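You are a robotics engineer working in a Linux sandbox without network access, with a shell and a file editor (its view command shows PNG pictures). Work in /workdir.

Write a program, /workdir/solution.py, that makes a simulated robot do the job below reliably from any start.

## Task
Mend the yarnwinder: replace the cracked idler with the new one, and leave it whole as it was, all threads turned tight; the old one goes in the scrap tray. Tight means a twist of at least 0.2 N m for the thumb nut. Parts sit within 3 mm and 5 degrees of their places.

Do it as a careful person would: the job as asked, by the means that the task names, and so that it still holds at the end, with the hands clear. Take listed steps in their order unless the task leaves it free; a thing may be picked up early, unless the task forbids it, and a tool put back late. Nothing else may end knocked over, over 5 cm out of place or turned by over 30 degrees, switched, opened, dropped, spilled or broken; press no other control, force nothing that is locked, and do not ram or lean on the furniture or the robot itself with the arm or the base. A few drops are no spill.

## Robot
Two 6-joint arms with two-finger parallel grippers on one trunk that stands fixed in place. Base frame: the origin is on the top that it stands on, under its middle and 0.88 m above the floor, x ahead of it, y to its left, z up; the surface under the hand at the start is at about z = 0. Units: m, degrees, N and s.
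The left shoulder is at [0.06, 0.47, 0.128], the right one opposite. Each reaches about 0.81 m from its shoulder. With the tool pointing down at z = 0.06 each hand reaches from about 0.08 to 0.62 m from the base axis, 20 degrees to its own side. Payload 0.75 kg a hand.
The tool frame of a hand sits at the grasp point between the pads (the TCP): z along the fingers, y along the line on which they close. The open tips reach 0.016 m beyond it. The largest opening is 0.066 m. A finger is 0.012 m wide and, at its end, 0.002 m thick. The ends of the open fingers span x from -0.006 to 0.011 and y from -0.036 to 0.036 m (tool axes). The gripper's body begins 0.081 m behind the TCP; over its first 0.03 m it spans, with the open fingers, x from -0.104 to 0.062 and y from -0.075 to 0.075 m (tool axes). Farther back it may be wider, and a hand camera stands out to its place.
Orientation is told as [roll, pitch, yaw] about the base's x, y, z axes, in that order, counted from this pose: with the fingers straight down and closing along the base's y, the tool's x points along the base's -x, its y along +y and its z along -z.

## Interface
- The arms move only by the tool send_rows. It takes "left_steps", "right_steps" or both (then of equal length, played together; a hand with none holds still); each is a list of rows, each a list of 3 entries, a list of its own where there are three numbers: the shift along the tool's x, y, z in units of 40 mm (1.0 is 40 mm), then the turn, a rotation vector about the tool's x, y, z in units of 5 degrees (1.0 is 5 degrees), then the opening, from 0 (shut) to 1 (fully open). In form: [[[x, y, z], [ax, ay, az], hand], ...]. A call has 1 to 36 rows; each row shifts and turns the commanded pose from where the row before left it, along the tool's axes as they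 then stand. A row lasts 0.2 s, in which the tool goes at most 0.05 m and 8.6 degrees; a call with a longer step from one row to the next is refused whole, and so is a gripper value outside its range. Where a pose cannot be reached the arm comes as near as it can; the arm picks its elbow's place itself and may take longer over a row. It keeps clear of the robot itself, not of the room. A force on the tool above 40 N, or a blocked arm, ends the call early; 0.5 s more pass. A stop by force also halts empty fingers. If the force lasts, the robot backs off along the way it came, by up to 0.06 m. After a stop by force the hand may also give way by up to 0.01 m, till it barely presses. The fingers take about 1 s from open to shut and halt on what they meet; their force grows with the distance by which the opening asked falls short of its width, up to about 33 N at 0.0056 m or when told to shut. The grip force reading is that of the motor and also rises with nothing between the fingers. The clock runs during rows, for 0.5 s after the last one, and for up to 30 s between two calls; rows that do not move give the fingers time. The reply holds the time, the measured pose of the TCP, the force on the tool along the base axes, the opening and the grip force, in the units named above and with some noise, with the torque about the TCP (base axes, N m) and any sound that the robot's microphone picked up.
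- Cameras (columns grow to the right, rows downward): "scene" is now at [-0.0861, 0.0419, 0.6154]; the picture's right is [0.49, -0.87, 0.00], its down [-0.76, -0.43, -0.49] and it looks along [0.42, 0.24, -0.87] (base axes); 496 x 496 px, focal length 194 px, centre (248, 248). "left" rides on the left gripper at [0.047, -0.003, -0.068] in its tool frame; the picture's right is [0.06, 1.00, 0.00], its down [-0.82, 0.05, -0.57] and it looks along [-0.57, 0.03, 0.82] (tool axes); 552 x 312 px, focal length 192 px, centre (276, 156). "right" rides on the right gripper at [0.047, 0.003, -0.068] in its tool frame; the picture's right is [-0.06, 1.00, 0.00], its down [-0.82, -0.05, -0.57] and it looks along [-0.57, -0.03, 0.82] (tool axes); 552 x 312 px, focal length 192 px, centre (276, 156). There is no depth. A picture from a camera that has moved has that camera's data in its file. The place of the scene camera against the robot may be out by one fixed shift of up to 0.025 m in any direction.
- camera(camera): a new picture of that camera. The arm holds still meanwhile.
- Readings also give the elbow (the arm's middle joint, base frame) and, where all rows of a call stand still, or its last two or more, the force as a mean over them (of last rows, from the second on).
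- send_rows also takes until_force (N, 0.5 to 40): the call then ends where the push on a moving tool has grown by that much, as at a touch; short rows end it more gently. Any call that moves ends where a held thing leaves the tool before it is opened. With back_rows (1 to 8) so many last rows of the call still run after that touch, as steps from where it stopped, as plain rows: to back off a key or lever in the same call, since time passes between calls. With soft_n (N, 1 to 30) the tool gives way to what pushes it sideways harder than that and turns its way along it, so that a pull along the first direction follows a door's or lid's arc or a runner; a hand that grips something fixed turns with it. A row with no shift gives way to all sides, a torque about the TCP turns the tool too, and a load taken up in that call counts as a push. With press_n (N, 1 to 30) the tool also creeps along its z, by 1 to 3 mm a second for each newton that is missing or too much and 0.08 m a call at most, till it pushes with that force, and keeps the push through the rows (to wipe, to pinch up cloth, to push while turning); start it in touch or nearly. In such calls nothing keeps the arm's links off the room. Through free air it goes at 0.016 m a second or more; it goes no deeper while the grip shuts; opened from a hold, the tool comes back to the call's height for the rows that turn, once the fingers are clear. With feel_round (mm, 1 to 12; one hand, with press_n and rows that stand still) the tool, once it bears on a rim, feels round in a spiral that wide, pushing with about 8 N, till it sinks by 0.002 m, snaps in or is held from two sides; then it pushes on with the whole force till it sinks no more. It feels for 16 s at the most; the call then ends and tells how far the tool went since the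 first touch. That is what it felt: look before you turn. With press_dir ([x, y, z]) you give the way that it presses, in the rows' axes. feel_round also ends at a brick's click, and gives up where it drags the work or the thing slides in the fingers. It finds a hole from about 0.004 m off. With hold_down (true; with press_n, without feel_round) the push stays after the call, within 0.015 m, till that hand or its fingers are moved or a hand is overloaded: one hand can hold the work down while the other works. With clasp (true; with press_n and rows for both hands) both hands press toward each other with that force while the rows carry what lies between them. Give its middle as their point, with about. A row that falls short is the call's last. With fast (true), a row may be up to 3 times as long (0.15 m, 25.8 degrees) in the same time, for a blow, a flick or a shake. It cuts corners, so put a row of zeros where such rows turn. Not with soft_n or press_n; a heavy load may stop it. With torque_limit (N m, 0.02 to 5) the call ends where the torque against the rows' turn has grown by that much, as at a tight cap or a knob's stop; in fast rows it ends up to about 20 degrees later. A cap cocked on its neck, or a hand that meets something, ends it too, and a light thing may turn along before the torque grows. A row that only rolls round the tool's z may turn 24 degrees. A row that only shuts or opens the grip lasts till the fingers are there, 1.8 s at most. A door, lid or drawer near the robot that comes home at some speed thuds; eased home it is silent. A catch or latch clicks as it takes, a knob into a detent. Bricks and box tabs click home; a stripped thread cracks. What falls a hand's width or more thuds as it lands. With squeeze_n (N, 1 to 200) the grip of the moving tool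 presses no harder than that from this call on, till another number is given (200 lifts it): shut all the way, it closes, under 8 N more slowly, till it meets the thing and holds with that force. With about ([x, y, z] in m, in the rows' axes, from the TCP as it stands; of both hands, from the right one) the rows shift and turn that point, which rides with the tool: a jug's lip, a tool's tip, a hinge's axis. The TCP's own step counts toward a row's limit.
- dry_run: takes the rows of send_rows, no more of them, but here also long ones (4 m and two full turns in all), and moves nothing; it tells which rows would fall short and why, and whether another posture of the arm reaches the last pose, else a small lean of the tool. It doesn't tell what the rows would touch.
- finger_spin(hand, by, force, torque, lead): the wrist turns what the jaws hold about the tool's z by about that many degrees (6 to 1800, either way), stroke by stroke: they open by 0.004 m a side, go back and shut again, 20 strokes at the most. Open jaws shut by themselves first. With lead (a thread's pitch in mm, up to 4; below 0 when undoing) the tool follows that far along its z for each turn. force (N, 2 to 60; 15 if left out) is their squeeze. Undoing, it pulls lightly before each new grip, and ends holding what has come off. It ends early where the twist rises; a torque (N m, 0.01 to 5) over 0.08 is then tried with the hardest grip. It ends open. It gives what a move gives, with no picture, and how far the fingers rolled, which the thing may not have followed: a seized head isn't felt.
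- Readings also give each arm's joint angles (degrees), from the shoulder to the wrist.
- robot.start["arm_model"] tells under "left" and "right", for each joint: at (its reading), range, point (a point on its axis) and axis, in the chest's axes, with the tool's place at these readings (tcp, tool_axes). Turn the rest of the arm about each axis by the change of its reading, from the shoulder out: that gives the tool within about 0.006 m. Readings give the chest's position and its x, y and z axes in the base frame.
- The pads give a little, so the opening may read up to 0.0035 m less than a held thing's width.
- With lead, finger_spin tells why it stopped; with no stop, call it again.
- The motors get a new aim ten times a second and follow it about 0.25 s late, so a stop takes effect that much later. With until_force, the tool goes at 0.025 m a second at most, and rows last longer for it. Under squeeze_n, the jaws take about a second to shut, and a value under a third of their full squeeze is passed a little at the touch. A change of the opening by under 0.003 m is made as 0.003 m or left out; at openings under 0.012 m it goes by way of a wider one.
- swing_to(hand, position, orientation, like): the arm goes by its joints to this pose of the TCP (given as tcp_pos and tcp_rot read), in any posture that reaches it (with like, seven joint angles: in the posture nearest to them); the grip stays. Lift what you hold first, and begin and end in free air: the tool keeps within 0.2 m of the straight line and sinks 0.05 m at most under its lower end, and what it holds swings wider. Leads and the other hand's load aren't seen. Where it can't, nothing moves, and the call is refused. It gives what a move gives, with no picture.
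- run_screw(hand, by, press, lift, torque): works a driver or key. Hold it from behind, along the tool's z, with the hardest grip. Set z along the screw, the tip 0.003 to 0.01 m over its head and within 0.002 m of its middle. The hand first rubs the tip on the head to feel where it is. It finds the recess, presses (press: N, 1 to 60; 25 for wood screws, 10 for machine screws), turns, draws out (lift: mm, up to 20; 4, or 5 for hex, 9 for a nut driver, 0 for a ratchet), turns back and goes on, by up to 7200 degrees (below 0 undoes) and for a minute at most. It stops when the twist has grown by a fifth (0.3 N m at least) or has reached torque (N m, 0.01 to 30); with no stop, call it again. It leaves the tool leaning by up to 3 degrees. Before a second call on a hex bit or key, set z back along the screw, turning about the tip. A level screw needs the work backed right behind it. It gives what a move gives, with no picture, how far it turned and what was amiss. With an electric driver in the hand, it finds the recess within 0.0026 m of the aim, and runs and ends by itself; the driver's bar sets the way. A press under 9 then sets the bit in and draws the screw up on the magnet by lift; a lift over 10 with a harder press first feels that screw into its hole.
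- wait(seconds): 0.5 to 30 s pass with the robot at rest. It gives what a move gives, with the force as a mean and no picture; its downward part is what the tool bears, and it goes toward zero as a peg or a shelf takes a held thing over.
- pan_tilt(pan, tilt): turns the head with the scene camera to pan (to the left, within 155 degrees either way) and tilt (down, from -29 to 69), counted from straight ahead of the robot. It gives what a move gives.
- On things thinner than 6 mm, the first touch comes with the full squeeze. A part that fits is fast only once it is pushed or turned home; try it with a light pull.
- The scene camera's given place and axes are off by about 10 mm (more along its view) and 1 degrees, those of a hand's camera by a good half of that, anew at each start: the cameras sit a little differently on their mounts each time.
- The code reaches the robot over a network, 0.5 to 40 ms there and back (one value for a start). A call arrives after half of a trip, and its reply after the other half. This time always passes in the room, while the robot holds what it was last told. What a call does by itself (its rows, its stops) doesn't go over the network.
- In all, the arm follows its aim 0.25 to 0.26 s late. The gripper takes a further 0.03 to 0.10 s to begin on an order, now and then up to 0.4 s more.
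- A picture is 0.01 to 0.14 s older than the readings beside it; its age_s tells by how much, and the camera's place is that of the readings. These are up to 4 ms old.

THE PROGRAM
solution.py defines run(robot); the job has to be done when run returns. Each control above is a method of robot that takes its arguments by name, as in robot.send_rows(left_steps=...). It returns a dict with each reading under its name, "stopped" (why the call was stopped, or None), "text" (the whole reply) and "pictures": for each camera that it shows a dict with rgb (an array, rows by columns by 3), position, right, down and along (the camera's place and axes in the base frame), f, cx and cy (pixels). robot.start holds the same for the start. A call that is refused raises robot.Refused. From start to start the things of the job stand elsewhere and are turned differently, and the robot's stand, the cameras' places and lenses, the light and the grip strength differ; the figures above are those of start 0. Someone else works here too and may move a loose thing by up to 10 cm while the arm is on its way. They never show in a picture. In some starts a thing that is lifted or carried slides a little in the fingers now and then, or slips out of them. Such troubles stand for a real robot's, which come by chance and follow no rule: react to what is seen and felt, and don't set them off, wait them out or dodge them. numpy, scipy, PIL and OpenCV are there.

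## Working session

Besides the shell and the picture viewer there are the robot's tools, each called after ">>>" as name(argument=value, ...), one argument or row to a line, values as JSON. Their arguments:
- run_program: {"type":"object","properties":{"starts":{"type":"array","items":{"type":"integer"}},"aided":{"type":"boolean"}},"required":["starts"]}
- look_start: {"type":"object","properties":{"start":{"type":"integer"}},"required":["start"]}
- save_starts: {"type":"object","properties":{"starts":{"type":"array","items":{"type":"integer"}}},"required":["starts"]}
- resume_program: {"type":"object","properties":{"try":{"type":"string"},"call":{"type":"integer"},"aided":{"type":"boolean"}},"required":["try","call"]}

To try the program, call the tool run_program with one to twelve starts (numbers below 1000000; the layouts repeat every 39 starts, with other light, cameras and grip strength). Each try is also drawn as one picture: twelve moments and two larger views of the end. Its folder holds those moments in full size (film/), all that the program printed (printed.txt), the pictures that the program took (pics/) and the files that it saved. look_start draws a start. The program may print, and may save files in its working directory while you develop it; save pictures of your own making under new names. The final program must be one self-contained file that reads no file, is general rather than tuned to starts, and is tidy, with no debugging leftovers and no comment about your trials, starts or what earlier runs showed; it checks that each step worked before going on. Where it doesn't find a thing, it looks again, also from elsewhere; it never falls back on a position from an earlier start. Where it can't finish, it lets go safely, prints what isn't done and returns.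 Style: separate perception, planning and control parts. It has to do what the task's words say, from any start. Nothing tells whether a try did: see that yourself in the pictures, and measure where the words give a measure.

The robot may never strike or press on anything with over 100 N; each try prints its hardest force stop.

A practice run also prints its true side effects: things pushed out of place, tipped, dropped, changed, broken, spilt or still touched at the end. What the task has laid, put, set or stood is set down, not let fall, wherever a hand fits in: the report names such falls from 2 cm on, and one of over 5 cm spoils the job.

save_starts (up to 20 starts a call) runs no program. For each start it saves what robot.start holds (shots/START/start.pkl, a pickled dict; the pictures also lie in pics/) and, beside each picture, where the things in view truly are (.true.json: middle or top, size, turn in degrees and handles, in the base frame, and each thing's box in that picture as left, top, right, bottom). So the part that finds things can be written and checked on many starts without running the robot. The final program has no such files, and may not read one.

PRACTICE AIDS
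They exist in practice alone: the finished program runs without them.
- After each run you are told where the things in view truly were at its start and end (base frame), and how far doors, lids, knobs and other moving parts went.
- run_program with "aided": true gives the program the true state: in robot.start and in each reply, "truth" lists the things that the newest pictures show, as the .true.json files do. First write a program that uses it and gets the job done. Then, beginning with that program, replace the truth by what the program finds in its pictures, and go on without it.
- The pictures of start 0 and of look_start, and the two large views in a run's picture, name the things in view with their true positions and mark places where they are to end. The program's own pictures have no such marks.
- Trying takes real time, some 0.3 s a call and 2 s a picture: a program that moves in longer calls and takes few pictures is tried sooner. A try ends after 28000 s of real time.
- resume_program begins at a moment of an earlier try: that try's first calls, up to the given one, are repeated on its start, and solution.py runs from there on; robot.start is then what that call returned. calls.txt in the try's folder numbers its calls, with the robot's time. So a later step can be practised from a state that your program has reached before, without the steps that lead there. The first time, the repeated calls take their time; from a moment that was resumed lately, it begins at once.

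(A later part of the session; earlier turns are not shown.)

```bash
cd /workdir; cat src/a_geometry.py src/b_models.py
```

```text
"""Mends the yarnwinder with the left arm.

The thumb nut comes off, the wheel cover is lifted together with the wheels, crank and cone (the
"works") and stood on the scrap tray, the idlers are swapped, and all goes back in reverse order.

Lengths are in mm and poses are 4 x 4 matrices. The winder's frame has its origin on the table under
the idler's stud, with x toward the cone.
"""
import contextlib
import itertools
from collections import namedtuple

import cv2
import numpy as np
from scipy.spatial import ConvexHull
from scipy.spatial.transform import Rotation


class Failed(Exception):
    """A step could not be done."""


class Upset(Failed):
    """Something is not as expected, and the step has to begin anew."""


class Dropped(Failed):
    """The hand does not hold what it should."""


# ======================================================================================================
# Geometry
# ======================================================================================================

FINGERS_DOWN = np.diag([-1.0, 1.0, -1.0, 1.0])


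def frame(rot=np.eye(3), pos=(0, 0, 0)):
    pose = np.eye(4)
    pose[:3, :3], pose[:3, 3] = rot, pos
    return pose


def flat(x=0, y=0, z=0, yaw=0):
    cos, sin = np.cos(np.radians(yaw)), np.sin(np.radians(yaw))
    return frame([[cos, -sin, 0], [sin, cos, 0], [0, 0, 1]], (x, y, z))


def yaw_of(pose):
    return np.degrees(np.arctan2(pose[1, 0], pose[0, 0]))


def tilt_of(pose):
    return np.degrees(np.arccos(np.clip(pose[2, 2], -1, 1)))


def levelled(pose):
    """The pose on the table right under this one."""
    return flat(pose[0, 3], pose[1, 3], 0, yaw_of(pose))


def above(place, z, x=0, y=0, yaw=0):
    """Tool pose with the fingers down over a place; the camera looks along the place's x."""
    return place @ flat(x, y, z, yaw) @ FINGERS_DOWN


def place_under(tool):
    return levelled(tool @ FINGERS_DOWN)


def wrapped(angle):
    return (angle + 180) % 360 - 180


def inverse(pose):
    return frame(pose[:3, :3].T, -pose[:3, :3].T @ pose[:3, 3])


def carried(pose, points):
    return np.asarray(points) @ pose[:3, :3].T + pose[:3, 3]


def turn_of(rot):
    return Rotation.from_matrix(rot).as_rotvec()


def nudged(pose, step):
    """The pose after a shift and a turn (rotation vector) in its own axes."""
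    return pose @ frame(Rotation.from_rotvec(step[3:]).as_matrix(), step[:3])


def step_between(start, end):
    change = inverse(start) @ end
    return np.r_[change[:3, 3], turn_of(change[:3, :3])]


def line_between(start, end, shift, turn=5.0):
    """Poses on the straight way to end, at most shift mm and turn degrees apart."""
    step = step_between(start, end)
    count = int(np.ceil(max(1, np.linalg.norm(step[:3]) / shift, np.degrees(np.linalg.norm(step[3:])) / turn)))
    return [nudged(start, step * k / count) for k in range(1, count + 1)]


def grid(xs, ys):
    return np.stack(np.meshgrid(xs, ys), -1).reshape(-1, 2)


class Chain:
    """Kinematics of one arm."""

    JOINTS = [0, 1, 3, 4, 5, 6]

    def __init__(self, model, chest):
        self.rest = np.radians(model["at"])[self.JOINTS]
        self.points = 1000 * (np.array(model["point"])[self.JOINTS] + chest)
        self.axes = np.array(model["axis"], float)[self.JOINTS]
        self.axes /= np.linalg.norm(self.axes, axis=1, keepdims=True)
        self.tool = frame(Rotation.from_matrix(np.transpose(model["tool_axes"])).as_matrix(),
                          1000 * (np.array(model["tcp"]) + chest))

    def forward(self, joints):
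        """The tool's pose, and each joint's twist (velocity at the origin, axis) as a column."""
        link, twists = np.eye(4), []
        turns = Rotation.from_rotvec(self.axes * (joints - self.rest)[:, None]).as_matrix()
        for point, axis, turn in zip(self.points, self.axes, turns):
            twists.append((carried(link, point), link[:3, :3] @ axis))
            link = link @ frame(turn, point - turn @ point)
        points, axes = np.transpose(twists, (1, 0, 2))
        return link @ self.tool, np.c_[np.cross(points, axes), axes].T

    def pose(self, joints):
        return self.forward(joints)[0]

    def solve(self, goal, joints):
        for _ in range(30):
            pose, twists = self.forward(joints)
            turn = turn_of(goal[:3, :3] @ pose[:3, :3].T)
            step = np.linalg.solve(twists, np.r_[goal[:3, 3] - pose[:3, 3] - np.cross(turn, pose[:3, 3]), turn])
            joints = joints + step / max(1, 3 * np.abs(step).max())
            if np.abs(step).max() < 1e-5:
                return joints
        raise Upset("a pose is out of the arm's reach")


# ======================================================================================================
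# Perception: shapes and colours of the things
# ======================================================================================================

PAINTS = {
    "any": (128, 128, 128), "table": (95, 165, 152), "base": (64, 100, 118), "base side": (46, 84, 96),
    "cover": (163, 174, 145), "cover side": (126, 143, 116), "cone": (146, 164, 147), "red": (160, 68, 66),
    "red side": (96, 45, 40), "knob": (150, 145, 100), "brass": (100, 84, 32), "black": (34, 42, 38),
    "hole": (62, 68, 54), "white": (195, 216, 201), "brown": (82, 69, 49), "yellow": (172, 173, 116),
    "tray": (108, 51, 49), "brass side": (92, 92, 44),
}
SCATTER = {"brass": (1.4, 2.5, 1.6), "brass side": (2, 2, 1.8)}     # where a paint varies more than most
PAINT = {name: index for index, name in enumerate(PAINTS)}


class Hull:
    """A convex solid. Its lines, pairs of end points, are the edges to look for in a picture."""

    rough = 0.15            # how far its edges may lie off the true ones

    def __init__(self, corners, side, top=None, lines=()):
        self.corners, self.lines = np.array(corners, float), np.array(lines, float).reshape(-1, 2, 3)
        self.planes = np.unique(ConvexHull(self.corners).equations.round(6), axis=0)
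        self.side, self.top = PAINT[side], PAINT[top or side]

    def hit(self, eye, rays):
        slope = rays @ self.planes[:, :3].T
        depth = -(self.planes[:, :3] @ eye + self.planes[:, 3]) / np.where(slope == 0, 1e-12, slope)
        entry = np.where(slope < 0, depth, -np.inf)
        near, far = entry.max(1), np.where(slope >= 0, depth, np.inf).min(1)
        paint = np.where(self.planes[entry.argmax(1), 2] > 0.7, self.top, self.side)
        return np.where((near < far) & (near > 0), near, np.inf), paint

    def edges(self, eye, spacing):
        """Points on the edges, each with its tangent."""
        return np.vstack([np.zeros((0, 6))] + [points_along(start, end, spacing) for start, end in self.lines])


class Round:
    """An upright cylinder or cone frustum. edges names those to look for: foot, top and sides."""

    def __init__(self, x, heights, radii, side, top=None, edges="foot top sides", rough=Hull.rough):
        self.rough = rough
        self.x, self.heights, self.radii = x, np.array(heights, float), np.ones(2) * radii
        self.side, self.top, self.sought = PAINT[side], PAINT[top or side], edges.split()
        self.taper = (self.radii[1] - self.radii[0]) / (self.heights[1] - self.heights[0])
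        self.corners = np.vstack([self.rim(end, 12)[:, :3] for end in (0, 1)])

    def rim(self, end, count):
        angles = np.arange(count) * 2 * np.pi / count
        cos, sin, radius = np.cos(angles), np.sin(angles), self.radii[end]
        return np.c_[self.x + radius * cos, radius * sin, np.full(count, self.heights[end]), -sin, cos, 0 * cos]

    def hit(self, eye, rays):
        off, radius = eye[:2] - (self.x, 0), self.radii[0] + self.taper * (eye[2] - self.heights[0])
        a = (rays[:, :2] ** 2).sum(1) - (self.taper * rays[:, 2]) ** 2
        b = rays[:, :2] @ off - radius * self.taper * rays[:, 2]
        end = int(eye[2] > self.heights[1])
        with np.errstate(all="ignore"):
            wall = (-b - np.sqrt(b * b - a * (off @ off - radius ** 2))) / a
            z = eye[2] + wall * rays[:, 2]
            wall = np.where((wall > 0) & (z >= self.heights[0]) & (z <= self.heights[1]), wall, np.inf)
            cap = (self.heights[end] - eye[2]) / rays[:, 2]
            inside = np.linalg.norm(off + cap[:, None] * rays[:, :2], axis=1) < self.radii[end]
            cap = np.where(inside & (cap > 0), cap, np.inf)
        return np.minimum(wall, cap), np.where(cap < wall, self.top, self.side)

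    def edges(self, eye, spacing):
        """Points on the rims and on the outline as seen from eye, each with its tangent."""
        found = [self.rim(end, max(12, int(2 * np.pi * self.radii[end] / spacing)))
                 for end, name in enumerate(("foot", "top")) if name in self.sought]
        off, radius = eye[:2] - (self.x, 0), self.radii[0] + self.taper * (eye[2] - self.heights[0])
        if "sides" in self.sought and np.linalg.norm(off) > abs(radius):
            for angle in np.arctan2(off[1], off[0]) + np.array([-1, 1]) * np.arccos(radius / np.linalg.norm(off)):
                ends = np.c_[self.x + self.radii * np.cos(angle), self.radii * np.sin(angle), self.heights]
                found.append(points_along(*ends, spacing))
        return np.vstack([np.zeros((0, 6))] + found)


class Squashed:
    """A soft solid, pressed narrower along y."""

    def __init__(self, solid, factor):
        self.solid, self.scale, self.rough = solid, np.array([1, factor, 1]), solid.rough
        self.corners = solid.corners * self.scale

    def hit(self, eye, rays):
        return self.solid.hit(eye / self.scale, rays / self.scale)

    def edges(self, eye, spacing):
        return self.solid.edges(eye / self.scale, spacing) * np.tile(self.scale, 2)


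def points_along(start, end, spacing):
    count = max(1, int(np.linalg.norm(end - start) / spacing))
    return np.c_[start + np.outer((np.arange(count) + 0.5) / count, end - start), np.tile(end - start, (count, 1))]


def box(xs, ys, zs, side, top=None, lines=None):
    corners = list(itertools.product(xs, ys, zs))
    if lines is None:
        lines = [(corners[k], corners[k | bit]) for k in range(8) for bit in (1, 2, 4) if not k & bit]
    return Hull(corners, side, top, lines)


def spot(x, z, radius, paint):
    """A round patch or hole in a level face."""
    return Round(x, (z, z + 0.05), radius, paint, edges="top")


def idler_shape(tyre, hub):
    return [Round(0, (0, 1.1), (26, 27), tyre, edges=""), Round(0, (1.1, 14), 27, tyre),
            Round(0, (14, 15.5), (27, 25), tyre, edges=""), spot(0, 15.5, 18.5, hub), spot(0, 15.55, 5.6, "hole")]


def tray_shape():
    solids = [box((-45, 45), (-32, 32), (0, 4), "tray", lines=())]
    for yaw in (0, 90, 180, 270):
        foot, rim, half = (36, 37.5, 48) if yaw % 180 else (49.4, 49.9, 35.5)
        faces = [(foot, 0), (rim, 28)]
        corners = [(x - inward, y, z) for x, z in faces for inward in (0, 4) for y in (-half, half)]
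        lines = [((x, 10 - half, z), (x, half - 10, z)) for x, z in faces]
        solids.append(Hull(carried(flat(yaw=yaw), corners), "tray", lines=carried(flat(yaw=yaw), lines)))
    return solids


def finger_shape(width):
    """Both fingers in the tool's frame, at this opening."""
    blade = np.array([(6.2, -0.1, 16.85), (-3.5, -0.1, 16.85), (-26.9, 6.4, -47), (6.2, 2.2, 16.85),
                      (15.5, 22.8, -30), (-3.5, 2.2, 16.85), (-26.9, 25, -47), (15.5, 5, -30), (14, 7, -60),
                      (14, 25, -60)])
    knuckle = np.array([(x, y, z) for x, z in ((14, -28), (24, -41), (28, -50), (26, -60), (8, -60)) for y in (5, 24)])
    rail = np.array(list(itertools.product((-20, 20), (0, 75 - width / 2), (-81, -60))))
    solids = []
    for side in (-1, 1):
        corners, *others = [(part + (1.8, width / 2, 0)) * (1, side, 1) for part in (blade, knuckle, rail)]
        solids.append(Hull(corners, "black", lines=corners[[(0, 1), (1, 2), (3, 4)], :]))
        solids += [Hull(part, "any") for part in others]
    return solids


DRIVE_X, SPINDLE_X = -55.4, 47.0    # the shafts, along the winder
BASE_TOP, IDLER_SEAT, STUD_TOP, COVER_TOP = 24.0, 27.0, 66.5, 55.0
SHAFT_FOOT, THREAD_TOP = 9.0, 62.3

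SHAPES = {
    "base": [box((-109.5, 130.5), (-48, 48), (0, BASE_TOP), "base side", "base"),
             box((-101.2, -90), (-27, 27), (BASE_TOP, 45.8), "base side", "base"),
             box((79.1, 90.5), (-27, 27), (BASE_TOP, 45.8), "base side", "base"),
             spot(DRIVE_X, BASE_TOP, 4.4, "black"), spot(SPINDLE_X, BASE_TOP, 4.4, "black"),
             Round(0, (BASE_TOP, 26.2), 9, "brass", edges="foot top"),
             Round(0, (26.2, 54), 4, "any", edges=""), Round(0, (54, STUD_TOP), 3, "any", edges=""),
             Round(115, (BASE_TOP, 100), 2, "any", edges=""), Round(115, (100, 117), 8, "any", edges="")],
    "cover": [box((-101.5, 90.5), (-27, 27), (46, COVER_TOP), "cover side", "cover"), spot(0, COVER_TOP, 5.7, "hole")],
    "crank": [Round(0, (SHAFT_FOOT, 27), 4, "any", edges=""), Round(0, (27, 43), 27, "any", edges=""),
              Round(0, (56, 86), 11, "red side", "red"), box((-55.5, 0), (-7, 7), (80, 86), "red side", "red"),
              Round(-47.5, (86, 115), 8.1, "knob", edges="sides")],
    "cone": [Round(0, (SHAFT_FOOT, 27), 4, "any", edges=""), Round(0, (27, 43), 19, "any", edges=""),
             Round(0, (57, 60), 24, "cone", edges="top"), Round(0, (60, 65), (24, 17.6), "cone", edges=""),
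             Round(0, (65, 136), (17.6, 14.55), "cone"), Round(0, (136, 140.5), (14.55, 12.3), "cone", edges="top")],
    "nut": [Round(0, (0, 3.6), 9, "any", edges=""), Round(0, (3.6, 13.5), 13.4, "brass side", "brass", rough=0.6),
            Round(0, (13.5, 13.55), 4.3, "any", edges="")],
    "old idler": idler_shape("brown", "yellow"),
    "new idler": idler_shape("black", "white"),
    "tray": tray_shape(),
}

PERIODS = {"tray": 180, "nut": 1, "cone": 1, "old idler": 1, "new idler": 1}    # degrees; 1 for what is round

FULL_OPENING = 66.0
Grip = namedtuple("Grip", "x z width opening weight")   # the TCP in the thing's frame, the held width, the opening, N
GRIPS = {"nut": Grip(0, 21, 26.5, 0.54, 0.5), "cover": Grip(-12.4, 61.5, 53, 1, 4.4), "crank": Grip(0, 88, 21, 0.6, 0),
         "old idler": Grip(1.6, 19.5, 50, 1, 0.4), "new idler": Grip(1.6, 19.5, 50, 1, 0.4)}

CAMERA_MOUNT = frame(Rotation.from_matrix([[0.0599, -0.817, -0.5735], [0.9982, 0.0491, 0.0343],
                                           [0.0002, -0.5745, 0.8185]]).as_matrix(), (48.5, -3.2, -68.7))
```

```bash
cd /workdir; cat src/g_arm.py src/h_job.py
```

```text
# ======================================================================================================
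# Control: the arm
# ======================================================================================================

def pose_read(reply, side):
    rot = Rotation.from_euler("xyz", reply[side + "_tcp_rot"], degrees=True).as_matrix()
    return frame(rot, 1000 * np.array(reply[side + "_tcp_pos"])) @ FINGERS_DOWN


def camera_pose(shot):
    rot = Rotation.from_matrix(np.transpose([shot["right"], shot["down"], shot["along"]])).as_matrix()
    return frame(rot, 1000 * np.array(shot["position"]))


class Arm:
    """The left arm. Its soft joints trail their aim, by friction either way, by the load and by a learnt droop."""

    FRICTION = np.radians([0.13, 0.95, 0.55, 0.12, 0.25, 0.1])
    STIFFNESS = 137e3       # N mm / rad

    def __init__(self, robot, world):
        self.robot, self.world, self.chain = robot, world, world.chain
        self.droop, self.opening, self.load = np.zeros(6), 1.0, 0.0
        self.read(robot.start)
        self.aim = self.chain.pose(self.joints)

    @property
    def pose(self):
        return self.world.hand.pose

    @property
    def lag(self):
        return self.chain.solve(self.aim, self.joints) - self.joints

    def read(self, reply):
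        self.joints = self.chain.solve(pose_read(reply, "left"), np.radians(reply["left_joint angles"])[Chain.JOINTS])
        self.width, self.twist = 1000 * reply["left_width"], reply["left_torque"][2]
        self.world.arm_moved(self.joints, self.width)
        trouble = reply["stopped"] or "out of reach" in reply["text"] and "a pose was out of reach"
        if trouble:
            self.aim = self.chain.pose(self.joints + (0 if reply["stopped"] else self.give(self.joints)))
        if self.world.held and self.width < self.world.held.grip.width - 10:
            raise Dropped(f"the {self.world.held.name} slipped out of the fingers")
        if trouble:
            raise Upset("the arm was stopped: " + trouble)

    def joints_for(self, goal, near):
        return self.chain.solve(goal, near + self.world.joint_error) - self.world.joint_error

    def give(self, joints):
        """How far the joints rest from their aim, friction aside."""
        tool, twists = self.chain.forward(joints)
        return self.droop + self.load / self.STIFFNESS * twists.T @ (0, 0, 1, tool[1, 3], -tool[0, 3], 0)

    def send(self, aims, openings=None):
        """Plays commanded poses, one a row."""
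        rows = list(zip(aims, openings or [self.opening] * len(aims)))
        for first in range(0, len(rows), 36):
            steps = []
            for aim, self.opening in rows[first:first + 36]:
                step, self.aim = step_between(self.aim, aim), aim
                steps.append([(step[:3] / 40).tolist(), (np.degrees(step[3:]) / 5).tolist(), float(self.opening)])
            self.read(self.robot.send_rows(left_steps=steps))

    def swing(self, goal):
        joints = self.joints_for(goal, self.joints)
        self.aim = self.chain.pose(joints + self.give(joints))
        self.read(self.robot.swing_to(
            hand="left", position=(self.aim[:3, 3] / 1000).tolist(), like=np.insert(np.degrees(joints), 2, 0).tolist(),
            orientation=Rotation.from_matrix((self.aim @ FINGERS_DOWN)[:3, :3]).as_euler("xyz", degrees=True).tolist()))

    def follow(self, poses, free=True):
        """Leads the tool through the poses, aiming each joint past its place by its friction."""
        joints, sense, run, aims = self.joints, np.zeros(6), np.zeros(6), []
        for pose in poses:
            change = self.joints_for(pose, joints) - joints
            turning = np.where(np.abs(change) > np.radians(0.05) / len(poses), np.sign(change), sense)
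            joints, sense, run = joints + change, turning, np.where(turning == sense, run, 0) + np.abs(change)
            aim = self.chain.pose(joints + self.give(joints) + sense * self.FRICTION)
            aims += line_between(aims[-1] if aims else self.aim, aim, 45, 8)
        self.send(aims)
        if free:
            surplus = self.lag - self.give(self.joints) - sense * self.FRICTION
            self.droop += (run > np.radians(0.25)) * np.clip(surplus, -0.008, 0.008) * (0.1, 0.4, 0.3, 0.1, 0.1, 0.1)

    def move(self, goal, pace=15, free=True):
        self.follow(line_between(self.pose, goal, pace), free)

    def miss(self, goal):
        return step_between(goal, self.pose)

    def settle(self, goal, within=0.7):
        for _ in range(5):
            miss = self.miss(goal)
            if np.linalg.norm(miss[:2]) < within and abs(miss[2]) < 1.5 and np.abs(miss[3:]).max() < np.radians(0.6):
                break
            self.move(goal)

    def relax(self):
        """Takes back the push on whatever the tool touches."""
        self.send(line_between(self.aim, self.chain.pose(self.joints + self.give(self.joints)), 45, 8))

    def grip(self, opening):
        self.send([self.aim] * 4, [opening] * 4)

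    def roll(self, centre, angles, openings=None):
        """Turns the wrist alone, to each of the angles from the aim centre; positive is clockwise from above."""
        self.send([centre @ flat(yaw=angle) for angle in angles], openings)


# ======================================================================================================
# Control: the job
# ======================================================================================================

class Hands:
    """Finding, taking and placing things."""

    def __init__(self, robot):
        start = robot.start
        chain = Chain(start["arm_model"]["left"], start["chest position"])
        self.robot, self.world = robot, World(chain, camera_pose(start["pictures"]["scene"]))
        self.arm, self.lookout = Arm(robot, self.world), Lookout(robot, self.world)
        self.planner = Planner(self.world, self.lookout.table)

    def travel(self, goal):
        for leg in self.planner.route(goal):
            self.arm.follow(leg)

    def rise(self, by):
        self.arm.move(flat(z=by) @ self.arm.pose, 8, free=False)

    def locate(self, thing, view):
        """Finds a thing from this view, or else from higher up and from elsewhere."""
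        for number, view in enumerate([view] + self.planner.lookouts(thing)):
            self.travel(self.planner.view(view))
            if self.lookout.find(thing, anywhere=number > 0):
                return
        raise Failed(f"the {thing.name} was not found")

    def look(self, thing, slack=0.5):
        if not self.lookout.confirm(self.lookout.picture(), thing, slack):
            raise Upset(f"the {thing.name} is not where it was")

    def look_past(self, thing):
        """Looks at a thing under the held works, which the wrist turns aside for that."""
        centre = self.arm.aim
        for start, end in ((0, 35), (35, -35), (-35, 0)):
            self.arm.roll(centre, np.linspace(start, end, abs(end - start) // 5 + 1))
            if end:
                self.look(thing, 1)

    def grasp(self, thing, lift=0):
        return above(thing.pose, thing.grip.z + lift, thing.grip.x)

    def face(self, thing):
        """Turns a round thing's frame the way the hand is to take it."""
        if thing.period == 1 and thing.parent is None:
            thing.local = flat(*thing.pose[:3, 3], self.planner.grasp_yaw(thing, thing.pose[2, 3] + thing.grip.z))

    def reach(self, thing):
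        """Brings the open fingers round a thing."""
        arm, whole = self.arm, self.world.base if thing.rides_on(self.world.base) else thing
        self.face(thing)
        self.locate(whole, self.grasp(thing, 100))
        self.face(thing)
        arm.grip(thing.grip.opening if whole is not thing else 1)
        self.travel(self.grasp(thing, 25))
        self.look(whole, 2)
        arm.settle(self.grasp(thing, 22), 1.2)
        arm.move(self.grasp(thing), 6)
        self.centre(thing, whole)

    def centre(self, thing, whole):
        self.look(whole)
        self.arm.settle(self.grasp(thing))
        self.arm.relax()

    def lift(self, thing):
        """Shuts the fingers on a thing and lifts it a little."""
        arm, world = self.arm, self.world
        arm.grip(0)
        if abs(arm.width - thing.grip.width) > 5:
            arm.grip(1)
            raise Upset(f"the fingers missed the {thing.name}")
        rest, goal = (thing.parent, thing.local), flat(z=11) @ arm.pose
        world.attach(thing, world.hand, spread(1.5, 0.7, 1, thing.period > 1))
        arm.load = thing.grip.weight
        arm.move(goal, 3, free=False)
        if arm.miss(goal)[2] > 6.5:
            self.release(*rest, spread(0.3, 1), thing.grip.opening)
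            raise Upset(f"the {thing.name} is stuck")
        if thing is world.cover:
            for part in (world.crank, world.cone):
                world.loosen(part, spread(0.5, 1.5, 2))
        self.lookout.picture()

    def holding(self, place):
        """The tool pose that puts the held thing there."""
        return place @ inverse(self.world.held.local)

    def release(self, parent, local, deviations, opening=1):
        thing, self.arm.load = self.world.held, 0
        self.arm.relax()
        self.world.put(thing, parent, local, deviations)
        self.arm.grip(opening)

    def set_down(self, place, parent=None, opening=1):
        """Lowers the held thing till it stands on the place, which is given on the parent, and lets go."""
        arm, thing = self.arm, self.world.held
        surface = place if parent is None else parent.pose @ place
        arm.move(self.holding(surface @ flat(z=5)), 5)
        for depth in (4, 8, 12):
            arm.move(self.holding(surface @ flat(z=-depth)), 2, free=False)
            height = thing.pose[2, 3] - surface[2, 3]
            if height > 2.5 - depth:
                break
        if height > 7:
            self.lookout.table.block(surface, 40, surface[2, 3] + height)
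            raise Upset(f"something is under the {thing.name}")
        self.release(parent, place, spread(5, 0.1, 0.05), opening)
        self.rise(25)
        self.look(parent or thing, 2)
        if share([thing]) < 0.4:
            raise Upset(f"the {thing.name} is not where it was put")

    def lay_aside(self):
        spot = self.planner.free_spot()
        self.travel(self.holding(spot @ flat(z=20)))
        self.lookout.picture()
        self.set_down(spot)


class Job(Hands):
    """The steps of the repair. Each goes on from the state that it finds, so that it can be begun anew."""

    ATTEMPTS = 6
    STROKE = 20             # degrees each way; the fingers must miss the cone
    FIRM, TIGHT = 0.35, 0.45        # N m as read, of which the wrist's own friction is up to 0.15

    def survey(self):
        world, arm = self.world, self.arm
        if not world.base.known:
            self.lookout.begin()
        if np.linalg.norm(pose_read(self.robot.start, "right")[:2, 3] - world.base.pose[:2, 3]) < 400:
            self.robot.swing_to(hand="right", position=[0.3, -0.42, 0.33], orientation=[0, 0, 0])
        view = self.planner.view(above(world.base.pose, 265, -60))
        arm.swing(view)
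        self.locate(world.base, view)
        for x, z, yaw in ((-40, 220, 40), (-40, 220, -40), (-110, 170, 0)):
            arm.move(self.planner.view(above(world.base.pose, z, x, yaw=yaw)), 25)
            self.look(world.base)
        self.crank_yaw = yaw_of(world.crank.seen_from(world.base))
        for thing, turn in ((world.tray, -25), (world.new, 25)):
            xy = thing.pose[:2, 3]
            self.locate(thing, above(flat(*xy, 0, self.planner.bearing(xy) + turn), 180, -30))
        self.lookout.map_from_head()

    def take(self, thing):
        if self.world.held is not thing:
            self.reach(thing)
            if thing is self.world.nut and thing.parent is self.world.base:
                self.undo_nut()
            self.lift(thing)

    # ---- the nut

    @property
    def nut_gap(self):
        return self.world.nut.local[2, 3] - COVER_TOP

    def strokes(self, sense, count):
        """Turns the nut, in with sense 1 and out with -1, and measures it again."""
        arm, centre, opening = self.arm, self.arm.aim, self.world.nut.grip.opening
        stroke = sense * self.STROKE * np.array([-1, 0, 1, 1, 1, 0, -1])
        arm.roll(centre, stroke[:1])
        arm.roll(centre, np.tile(stroke, count), ([0] * 4 + [opening] * 3) * count)
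        self.measure_nut(centre)

    def measure_nut(self, centre):
        self.arm.roll(centre, [0])
        self.world.loosen(self.world.nut, spread(z=1.5))
        self.centre(self.world.nut, self.world.base)

    def undo_nut(self):
        for _ in range(12):
            last = self.nut_gap > THREAD_TOP - COVER_TOP - 0.7
            self.strokes(-1, 10)
            if last:
                return
        raise Failed("the nut does not come off")

    def tighten_nut(self):
        """Turns the nut in till it is tight, or till it is firm and the fingers slide on it again and again."""
        centre, twists = self.arm.aim, []
        while max(twists, default=0) < self.TIGHT and sum(twist > self.FIRM for twist in twists) < 3:
            if len(twists) > 20:
                raise Upset("the nut does not get tight")
            twists.append(self.wring(centre))
        self.measure_nut(centre)
        if self.nut_gap > 0.6:
            raise Upset("the nut binds before it is down")
        print(f"The nut is tight at a reading of {max(twists):.2f} N m.")

    def wring(self, centre):
        """One stroke in small steps, which ends where the nut is tight. Gives the greatest twist."""
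        arm, angle, twist = self.arm, -self.STROKE, 0
        arm.roll(centre, [0, angle])
        arm.grip(0)
        while angle < self.STROKE and twist < self.TIGHT:
            angle = min(self.STROKE, angle + (10 if twist < 0.25 else 3))
            arm.roll(centre, [angle] * 3)
            twist = max(twist, arm.twist)
        arm.roll(centre, [angle - 1.5])
        arm.grip(self.world.nut.grip.opening)
        return twist

    # ---- fitting parts

    def insert(self, seat, catches):
        """Puts the held thing on the stud, down to the seat. catches are the heights over it where it may stick."""
        arm, world, thing = self.arm, self.world, self.world.held

        def over(lift, x=0, y=0, yaw=0):
            return self.holding(world.base.pose @ flat(x, y, seat + lift, yaw))

        def passes(catch):
            wiggles = [[over(catch - 6, size * np.cos(phase), size * np.sin(phase), world.laden * 2 * size * np.sin(2 * phase))
                        for phase in np.arange(12) * np.pi / 6] + [over(catch - 6)] for size in (0.8, 1.5, 2.2)]
            for way in [line_between(arm.pose, over(catch - 6), 2)] + wiggles:
                arm.follow(way, free=False)
                if thing.seen_from(world.base)[2, 3] - seat < catch - 2.5:
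                    return True
            return False

        self.locate(world.base, over(max(55, catches[0] + 40)))
        for _ in range(4):
            self.travel(over(catches[0] + 30))
            if not world.laden:
                self.look(world.base)
            arm.move(over(catches[0] + 8), 6)
            (self.look_past if world.laden else self.look)(world.base)
            arm.settle(over(catches[0] + 3), 0.45)
            if all(passes(catch) for catch in catches):
                break
        else:
            raise Upset(f"the {thing.name} does not go on")
        arm.move(over(-2), 3, free=False)
        self.release(world.base, flat(z=seat), spread(0.3, 3, 0.3, 0.3 * (thing.period > 1)), thing.grip.opening)
        self.look(world.base)
        if share([thing]) < 0.5 or abs(thing.local[2, 3] - seat) > 1.5:
            raise Upset(f"the {thing.name} is not home")

    # ---- the steps

    def remove_nut(self):
        self.take(self.world.nut)
        self.lay_aside()

    def park_works(self):
        arm, world = self.arm, self.world
        self.take(world.cover)
        self.locate(world.tray, self.holding(world.tray.pose @ self.planner.stance() @ flat(15, 0, 45)))
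        stance = self.planner.stance()

        def over(lift, x=0):
            return self.holding(world.tray.pose @ stance @ flat(x, 0, lift))

        self.locate(world.tray, over(40, 15))
        self.travel(over(38))
        arm.settle(over(30), 1)
        arm.move(over(-2), 2, free=False)
        self.release(None, world.tray.pose @ stance, spread(3, 2, 2, 2))
        for part in (world.crank, world.cone):
            world.loosen(part, spread(1, 1.5, 4))
        self.rise(25)
        self.look(world.cover)

    def remove_old_idler(self):
        self.take(self.world.old)
        self.lay_aside()

    def fit_new_idler(self):
        self.take(self.world.new)
        self.insert(IDLER_SEAT, (STUD_TOP - IDLER_SEAT, 27))

    def refit_works(self):
        self.take(self.world.cover)
        self.insert(0, (20.5, BASE_TOP - SHAFT_FOOT))

    def set_crank(self):
        arm, world, crank = self.arm, self.world, self.world.crank
        for _ in range(5):
            self.locate(world.base, above(world.base.pose, 170, -110))
            self.lookout.find_crank()
            off = wrapped(yaw_of(crank.seen_from(world.base)) - self.crank_yaw)
            if abs(off) < 2:
                return
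            self.reach(crank)
            centre = arm.aim
            arm.grip(0)
            arm.roll(centre, np.linspace(0, off, int(abs(off) / 4) + 2))
            arm.grip(crank.grip.opening)
            crank.local = crank.local @ flat(yaw=-off)
        raise Upset("the crank does not stay as it was")

    def refit_nut(self):
        nut = self.world.nut
        if nut.parent is self.world.base:
            self.reach(nut)
        else:
            self.take(nut)
            self.insert(THREAD_TOP, (STUD_TOP - THREAD_TOP,))
            self.centre(nut, self.world.base)
        for _ in range(12):
            if self.nut_gap < 1:
                return self.tighten_nut()
            self.strokes(1, int(np.clip((self.nut_gap - 0.7) * 7, 1, 10)))
        raise Upset("the nut does not take the thread")

    def scrap_old_idler(self):
        world = self.world
        self.take(world.old)
        places = [flat(z=4, yaw=yaw) for yaw in (90, -90)]
        place = min(places, key=lambda place: abs(self.planner.turn(world.tray.pose @ place)))
        self.locate(world.tray, self.holding(world.tray.pose @ place @ flat(z=70)))
        self.travel(self.holding(world.tray.pose @ place @ flat(z=36)))
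        self.look(world.tray, 2)
        self.set_down(place, world.tray, 0.9)

    def persist(self, step):
        for _ in range(self.ATTEMPTS):
            try:
                return step()
            except Dropped as trouble:
                print(trouble)
                self.lose()
            except Upset as trouble:
                print(trouble)
                self.rise(np.clip(180 - self.arm.pose[2, 3], 1, 30))
        raise Failed("it went wrong again and again")

    def lose(self):
        thing, self.arm.load = self.world.held, 0
        self.world.put(thing, None, levelled(thing.pose), Lookout.STANDING)
        self.arm.grip(1)

    def let_go(self):
        """Sets down what the hand holds, in its proper way if that works, and draws the hand clear."""
        for way in (self.park_works if self.world.laden else self.lay_aside, self.lower_here):
            if self.world.held:
                with contextlib.suppress(Failed, self.robot.Refused):
                    way()
        with contextlib.suppress(Failed, self.robot.Refused):
            self.rise(max(220 - self.arm.pose[2, 3], 1))

    def lower_here(self):
        arm = self.arm
        while arm.pose[2, 3] > 15:
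            goal = flat(z=-8) @ arm.pose
            arm.move(goal, 4, free=False)
            if arm.miss(goal)[2] < -5:
                break
        self.release(None, self.world.held.pose, Lookout.STANDING)

    def steps(self):
        return [self.survey, self.remove_nut, self.park_works, self.remove_old_idler, self.fit_new_idler,
                self.refit_works, self.set_crank, self.refit_nut, self.scrap_old_idler, self.set_crank]


def run(robot):
    job = Job(robot)
    steps = job.steps()
    try:
        while steps:
            job.persist(steps[0])
            steps.pop(0)
        print("The yarnwinder is mended.")
    except (Failed, robot.Refused) as trouble:
        print(f"Stopped, because {trouble}. Not done:", ", ".join(step.__name__.replace("_", " ") for step in steps))
    job.let_go()
```

```bash
cd /workdir; cat src/c_pictures.py src/d_world.py
```

```text
# ======================================================================================================
# Perception: pictures
# ======================================================================================================

GAMMA = 2.2


def shade(rgb):
    """Two hue numbers and a brightness, each in units of its usual scatter on one paint."""
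    log = np.log(np.asarray(rgb, np.float32) + 25)
    return np.stack([(log[..., 0] - log[..., 1]) / 0.17, (log[..., 2] - log[..., 1]) / 0.09, log.mean(-1) / 0.35], -1)


SHADES = shade(list(PAINTS.values()))
SCATTERS = np.array([SCATTER.get(name, (1, 1, 1)) for name in PAINTS])


def misfit(shades, paints):
    return (((shades - SHADES[paints]) / SCATTERS[paints]) ** 2).sum(-1) / 2


def bare(shades):
    """Where the shades are those of the table top."""
    return (np.abs(shades - SHADES[PAINT["table"]]) < (1.6, 2.2, 1.5)).all(-1)


class Picture:
    """A picture, with its colours balanced on the table top."""

    def __init__(self, shot, camera):
        self.camera, self.focal = camera, shot["f"]
        self.centre = np.array([shot["cx"], shot["cy"]]) - 0.5
        rgb = shot["rgb"].astype(np.float32)
        self.size = np.array(rgb.shape[1::-1])
        table = bare(shade(rgb))
        if table.mean() > 0.02:
            rgb *= (PAINTS["table"] / np.median(rgb[table], axis=0)).astype(np.float32)
        self.light, self.shades = (rgb / 255) ** GAMMA, shade(rgb)      # shades are NaN where the hand hides the view

    def pixels(self, points):
        return self.focal * points[..., :2] / np.maximum(points[..., 2:], 1) + self.centre

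    def rays(self, pixels):
        return np.c_[(pixels - self.centre) / self.focal, np.ones(len(pixels))]

    def shows(self, pixels, border=0):
        return ((pixels >= border) & (pixels <= self.size - 1 - border)).all(-1)

    def shades_at(self, pixels):
        columns, rows = np.moveaxis(np.clip(pixels.round().astype(int), 0, self.size - 1), -1, 0)
        return self.shades[rows, columns]

    def match(self, points, paints):
        """Scores each row of points by how well the picture has their paints; rare paints count for more."""
        if len(paints) > 300:
            points, paints = points[:, ::2], paints[::2]
        pixels = self.pixels(carried(inverse(self.camera.pose), points))
        scores = np.exp(-misfit(self.shades_at(pixels), paints))
        weights = 1 / np.sqrt(np.bincount(paints)[paints])
        return np.where(self.shows(pixels) & ~np.isnan(scores), scores, 0.2) @ weights / weights.sum()

    def find_edges(self, pixels, normals, paints, reach):
        """Seeks along each normal the border between the two paints: how far off it is, and how sure."""
        steps = np.arange(-np.ceil(reach.max()) - 3, np.ceil(reach.max()) + 3.1, 0.5)
        lines, across = pixels[:, None] + steps[:, None] * normals[:, None], normals[:, None, ::-1] * (1, -1)
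        profile = sum(cv2.remap(self.light, (lines + k * across).astype(np.float32), None, cv2.INTER_LINEAR,
                                borderMode=cv2.BORDER_REPLICATE) for k in (-1, 0, 1)) / 3
        near, far, steps = profile[:, 1:-9], profile[:, 9:-1], steps[5:-5]
        change = np.linalg.norm(far - near, axis=-1, keepdims=True) + 1e-6
        slopes = profile[:, 4:] - profile[:, :-4]
        before, here, after = [(slopes[:, k:k + len(steps)] * (far - near) / change).sum(-1) for k in (2, 3, 4)]

        near, far = 255 * near ** (1 / GAMMA), 255 * far ** (1 / GAMMA)
        contrast = np.maximum(np.linalg.norm(far - near, axis=-1) * here / change[..., 0], 0)
        near, far = shade(near), shade(far)
        match = 1 / (1 + misfit(near, paints[:, :1])) / (1 + misfit(far, paints[:, 1:]))
        expected = (SHADES[paints[:, 1]] - SHADES[paints[:, 0]])[:, None]
        sense = ((far - near) * expected).sum(-1) / (
            np.linalg.norm(far - near, axis=-1) * np.linalg.norm(expected, axis=-1) + 1e-9)
        score = contrast / (contrast + 15) * match * sense * np.exp(-0.5 * (steps / reach[:, None]) ** 2)
        score *= (here >= before) & (here > after) & (sense > 0.3) & (np.abs(steps) <= reach[:, None] + 0.5)

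        best = np.arange(len(pixels)), score.argmax(1)
        offset = steps[best[1]] + 0.25 * (before - after)[best] / np.minimum((before + after - 2 * here)[best], -1e-6)
        weight = (score[best] > 0.04) * np.minimum(1, 4 * match[best]) / (1 + (20 / (contrast[best] + 1e-6)) ** 2)
        return np.where(weight > 0, offset, 0), weight


def cast(bodies, rays):
    """Depth, paint and body index (-1: none) where each ray first meets the (pose, solids) bodies."""
    depth, paint, index = np.full(len(rays), np.inf), np.full(len(rays), PAINT["table"]), np.full(len(rays), -1)
    directions = rays / np.linalg.norm(rays, axis=1, keepdims=True)
    for number, (pose, solids) in enumerate(bodies):
        eye = inverse(pose)[:3, 3]
        for solid in solids:
            middle = solid.corners.mean(0)
            radius, middle = np.linalg.norm(solid.corners - middle, axis=1).max(), carried(pose, middle)
            near = np.flatnonzero(middle @ middle - (directions @ middle) ** 2 < radius ** 2)
            if len(near):
                hits, paints = solid.hit(eye, rays[near] @ pose[:3, :3])
                first = hits < depth[near]
                depth[near[first]], paint[near[first]], index[near[first]] = hits[first], paints[first], number
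    return depth, paint, index


def visible_edges(picture, bodies, sought):
    """Edge points of the sought bodies that show clearly: body index, point, normal, paint on either side,
    and the roughness in pixels."""
    index, samples = [], []
    for number in sought:
        pose, solids = bodies[number]
        spacing = np.clip(np.linalg.norm(pose[:3, 3]) / 60, 1.5, 5)
        for solid in solids:
            local = solid.edges(inverse(pose)[:3, 3], spacing)
            samples.append(np.c_[carried(pose, local[:, :3]), local[:, 3:] @ pose[:3, :3].T, np.full(len(local), solid.rough)])
            index += [number] * len(local)
    samples = np.vstack(samples)
    inside = (samples[:, 2] > 15) & picture.shows(picture.pixels(samples[:, :3]), 4)
    index, points, tangents = np.array(index)[inside], samples[inside, :3], samples[inside, 3:6]
    rough = samples[inside, 6] * picture.focal / points[:, 2]
    normals = (tangents[:, :2] * points[:, 2:] - points[:, :2] * tangents[:, 2:])[:, ::-1] * (-1, 1)
    normals /= np.linalg.norm(normals, axis=1, keepdims=True) + 1e-12
    probes = np.vstack([picture.pixels(points) + side * normals for side in (0, -0.7, 0.7, -2.5, 2.5)])
    depth, paint, _ = [part.reshape(5, -1) for part in cast(bodies, picture.rays(probes))]
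    clear = (depth[0] > points[:, 2] - 2) & (paint[1] != paint[2]) & (paint[1:3] == paint[3:5]).all(0)
    clear &= (paint[1:3] != PAINT["any"]).all(0)
    return index[clear], points[clear], normals[clear], paint[1:3].T[clear], rough[clear]


# ======================================================================================================
# Perception: where everything is
# ======================================================================================================

def spread(xy=0.0, z=0.0, tilt=0.0, yaw=0.0):
    """Standard deviations of a pose, from mm and degrees."""
    return np.array([xy, xy, z, *np.radians([tilt, tilt, yaw])])


class Thing:
    """A rigid part with its pose on a parent, or on the table where it has none."""

    def __init__(self, name, slot):
        self.name, self.slot, self.solids = name, slot, SHAPES.get(name, [])
        self.period, self.grip = PERIODS.get(name, 360), GRIPS.get(name)
        self.parent = self.local = None
        self.edges_found = self.edges_sought = 0        # in the latest fit

    @property
    def known(self):
        return self.local is not None and (self.parent is None or self.parent.known)

    @property
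    def pose(self):
        return self.local if self.parent is None else self.parent.pose @ self.local

    def seen_from(self, other):
        return inverse(other.pose) @ self.pose

    def rides_on(self, other):
        return self is other or self.parent is not None and self.parent.rides_on(other)


def share(things):
    """What share of the things' edges the latest fit found."""
    return sum(thing.edges_found for thing in things) / max(12, sum(thing.edges_sought for thing in things))


class World:
    """A Kalman filter over the poses of the things and cameras and the errors of the arm's joints."""

    def __init__(self, chain, head_pose):
        names = ["hand", "camera", "head", *SHAPES]
        self.things = [Thing(name, slice(6 * k, 6 * k + 6)) for k, name in enumerate(names, 1)]
        (self.hand, self.camera, self.head, self.base, self.cover, self.crank, self.cone, self.nut,
         self.old, self.new, self.tray) = self.things
        self.chain, self.joints, self.width = chain, None, None
        self.bias, self.sag = np.zeros(6), np.zeros(6)      # joint errors; sag adds to them under the works
        self.covariance = np.zeros((6 * len(names) + 6,) * 2)
        self.loosen(self.hand, np.radians([1.5, 1.5, 1.5, 3, 3, 3]))
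        self.covariance[:6, :6] = np.diag(np.radians([0.05, 0.4, 0.4, 0.2, 0.4, 0.1]) ** 2)
        self.put(self.camera, self.hand, CAMERA_MOUNT, spread(5, 5, 0.5, 0.5))
        self.put(self.head, None, head_pose, spread(14, 14, 1, 1))

    @property
    def held(self):
        return next((thing for thing in self.things if thing.parent is self.hand and thing is not self.camera), None)

    @property
    def laden(self):
        return self.held is self.cover

    @property
    def joint_error(self):
        return self.bias + self.laden * self.sag

    def arm_moved(self, joints, width):
        if self.joints is not None:
            moved = np.abs(joints - self.joints)
            self.loosen(self.hand, np.radians(0.15) * np.sqrt(moved + 0.5 * moved[1:5].max()))
        if width != self.width:
            self.hand.solids = finger_shape(width)
        for idler in (self.old, self.new):
            factor = min(1, (width + 1) / 54) if idler is self.held else 1
            idler.solids = [Squashed(solid, factor) for solid in SHAPES[idler.name]]
        self.joints, self.width = joints, width
        self.hand.local = self.chain.pose(joints + self.joint_error)

    def put(self, thing, parent, local, deviations):
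        """Starts the estimate of a thing afresh."""
        thing.parent, thing.local = parent, local
        self.covariance[thing.slot] = self.covariance[:, thing.slot] = 0
        self.loosen(thing, deviations)

    def attach(self, thing, parent, deviations):
        self.put(thing, parent, thing.seen_from(parent), deviations)

    def loosen(self, thing, deviations):
        self.covariance[thing.slot, thing.slot] += np.diag(np.square(deviations))

    def parts(self, thing):
        return [other for other in self.things if other.rides_on(thing)]

    def save(self):
        return [thing.local for thing in self.things], self.bias.copy(), self.sag.copy(), self.covariance.copy()

    def restore(self, saved):
        poses, self.bias, self.sag, self.covariance = saved
        for thing, local in zip(self.things, poses):
            thing.local = local

    def twists(self, thing):
        """How the thing moves with each of the filter's numbers."""
        twists = np.zeros((6, len(self.covariance)))
        while thing not in (None, self.hand):
            rot, pos = thing.pose[:3, :3], thing.pose[:3, 3]
            twists[:, thing.slot] = np.block([[rot, np.cross(pos, rot.T).T], [np.zeros((3, 3)), rot]])
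            thing = thing.parent
        if thing is self.hand:
            twists[:, thing.slot] = self.chain.forward(self.joints + self.joint_error)[1]
            twists[:, :6] = self.laden * twists[:, thing.slot]
        return twists

    def shift(self, step):
        self.sag += step[:6]
        self.bias += step[self.hand.slot]
        self.hand.local = self.chain.pose(self.joints + self.joint_error)
        for thing in self.things[1:]:
            if thing.known:
                thing.local = nudged(thing.local, step[thing.slot])

    def scene(self, camera):
        """The known things, and their (pose, solids) in the camera's frame."""
        things = [thing for thing in self.things if thing.known and thing.solids]
        return things, [(thing.seen_from(camera), thing.solids) for thing in things]

    def depths(self, picture):
        """For each pixel the depth of the nearest known thing, and whether that is the hand or its load."""
        things, bodies = self.scene(picture.camera)
        columns, rows = [np.arange(1, end, 3) for end in picture.size]
        depth, _, index = cast(bodies, picture.rays(grid(columns, rows)))
        own = np.array([thing.rides_on(self.hand) for thing in things] + [False])[index]
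        depth, own = [cv2.resize(part.reshape(len(rows), -1).astype(np.float32), tuple(picture.size.tolist()),
                                 interpolation=cv2.INTER_NEAREST) for part in (depth, own)]
        return cv2.erode(depth, np.ones((7, 7))), cv2.dilate(own, np.ones((7, 7))) > 0

    def fit(self, picture, sought, reaches=(12, 8, 5, 3, 2, 2)):
        """Corrects the estimates by the edges of the sought things."""
        gain = prior = self.covariance
        total = np.zeros(len(prior))
        for thing in sought:
            thing.edges_found = thing.edges_sought = 0
        for most in reaches:
            things, bodies = self.scene(picture.camera)
            index, points, normals, paints, rough = visible_edges(picture, bodies, [things.index(t) for t in sought])
            if not len(index):
                break
            eye = picture.camera.pose
            slope = np.c_[normals, -(normals * points[:, :2]).sum(1) / points[:, 2]] * picture.focal / points[:, 2:]
            slope = slope @ eye[:3, :3].T
            wrenches, jacobian = np.c_[slope, np.cross(carried(eye, points), slope)], np.zeros((len(index), len(prior)))
            for thing in sought:
                own = index == things.index(thing)
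                jacobian[own] = wrenches[own] @ (self.twists(thing) - self.twists(picture.camera))
            reach = rough + np.minimum(most, 2 + 3 * np.sqrt(np.maximum((jacobian @ prior * jacobian).sum(1), 0)))
            offsets, sureness = picture.find_edges(picture.pixels(points), normals, paints, reach)
            step = np.zeros(len(prior))
            for turn in range(4):
                scale = np.hypot(max(0.6, most / (3 + turn)), 2 * rough)
                weights = sureness / (1 + rough ** 2) / (1 + ((offsets - jacobian @ step) / scale) ** 2) ** 2
                information = jacobian.T @ (jacobian * weights[:, None])
                gain = np.linalg.solve(np.eye(len(prior)) + prior @ information, prior)
                step = gain @ (jacobian.T @ (weights * offsets) + information @ total) - total
            self.shift(step)
            total += step
            found = (sureness > 0.2) & (np.abs(offsets - jacobian @ step) < 0.8 + rough)
            for thing in sought:
                own = index == things.index(thing)
                thing.edges_found, thing.edges_sought = found[own].sum(), own.sum()
        self.covariance = (gain + gain.T) / 2

    def appearance(self, picture, thing, pose=None):
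        """Points of the thing, its riders and the table around it, as the camera should see them, with their paints.

        Given a pose, the thing is taken to stand there, and nothing else to hide it.
        """
        eye = picture.camera.pose
        things, bodies = self.scene(picture.camera)
        if pose is not None:
            things = [other for other in things if other.rides_on(thing)]
            bodies = [(inverse(eye) @ pose @ other.seen_from(thing), other.solids) for other in things]
        own = np.array([other.rides_on(thing) for other in things] + [False])
        corners = picture.pixels(np.vstack([carried(place, solid.corners) for (place, solids), mine in zip(bodies, own)
                                            for solid in solids if mine]))
        low, high = np.clip([corners.min(0), corners.max(0)], -picture.size / 2, 1.5 * picture.size)
        step = max(np.sqrt(np.prod(high - low)) / 26, 0.5)
        columns, rows = [np.arange(start - 3 * step, end + 3 * step, step) for start, end in zip(low, high)]
        rays = picture.rays(grid(columns, rows))
        depth, paints, index = cast(bodies, rays)
        rays = rays @ eye[:3, :3].T
        around = cv2.dilate(own[index].reshape(len(rows), -1).astype(np.uint8), np.ones((5, 5))).ravel() > 0
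        keep = (own[index] | around & (index < 0) & (rays[:, 2] < 0)) & (paints != PAINT["any"])
        depth = np.where(index < 0, -eye[2, 3] / np.minimum(rays[:, 2], -1e-6), depth)
        return eye[:3, 3] + (rays * depth[:, None])[keep], paints[keep]

    def agreement(self, picture, thing):
        """How well the colours agree, from 0 to 1, with the thing's being where it is thought to be."""
        points, paints = self.appearance(picture, thing)
        inside = picture.shows(picture.pixels(carried(inverse(picture.camera.pose), points)))
        return picture.match(points[None, inside], paints[inside])[0] if inside.sum() > 20 else 0.0

    def scan(self, picture, thing, centre, reach, step, yaws):
        """The best (score, pose) for the thing within reach of centre, at any of these yaws."""
        shifts = grid(*[np.arange(-reach, reach + 1e-6, step)] * 2)
        shifts, best = np.c_[shifts, np.zeros(len(shifts))], (0.0, flat(*centre))
        for yaw in yaws:
            points, paints = self.appearance(picture, thing, flat(*centre, yaw=yaw))
            if len(points) > 20:
                scores = picture.match(points + shifts[:, None], paints)
                if scores.max() > best[0]:
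                    best = scores.max(), flat(*(centre + shifts[scores.argmax(), :2]), yaw=yaw)
        return best

    def search(self, picture, thing, centres, yaws):
        """The likeliest (score, pose) pairs for a thing on the table within 60 mm of any of the centres."""
        rough = [self.scan(picture, thing, centre, 60, 4 if len(yaws) == 1 else 7.5, yaws) for centre in centres]
        rough.sort(key=lambda found: -found[0])
        turns = [0] if len(yaws) == 1 else np.arange(-9, 10, 3)
        fine = [self.scan(picture, thing, pose[:2, 3], 9, 1.5, yaw_of(pose) + np.array(turns)) for _, pose in rough[:4]]
        return sorted(fine, key=lambda found: -found[0])
```

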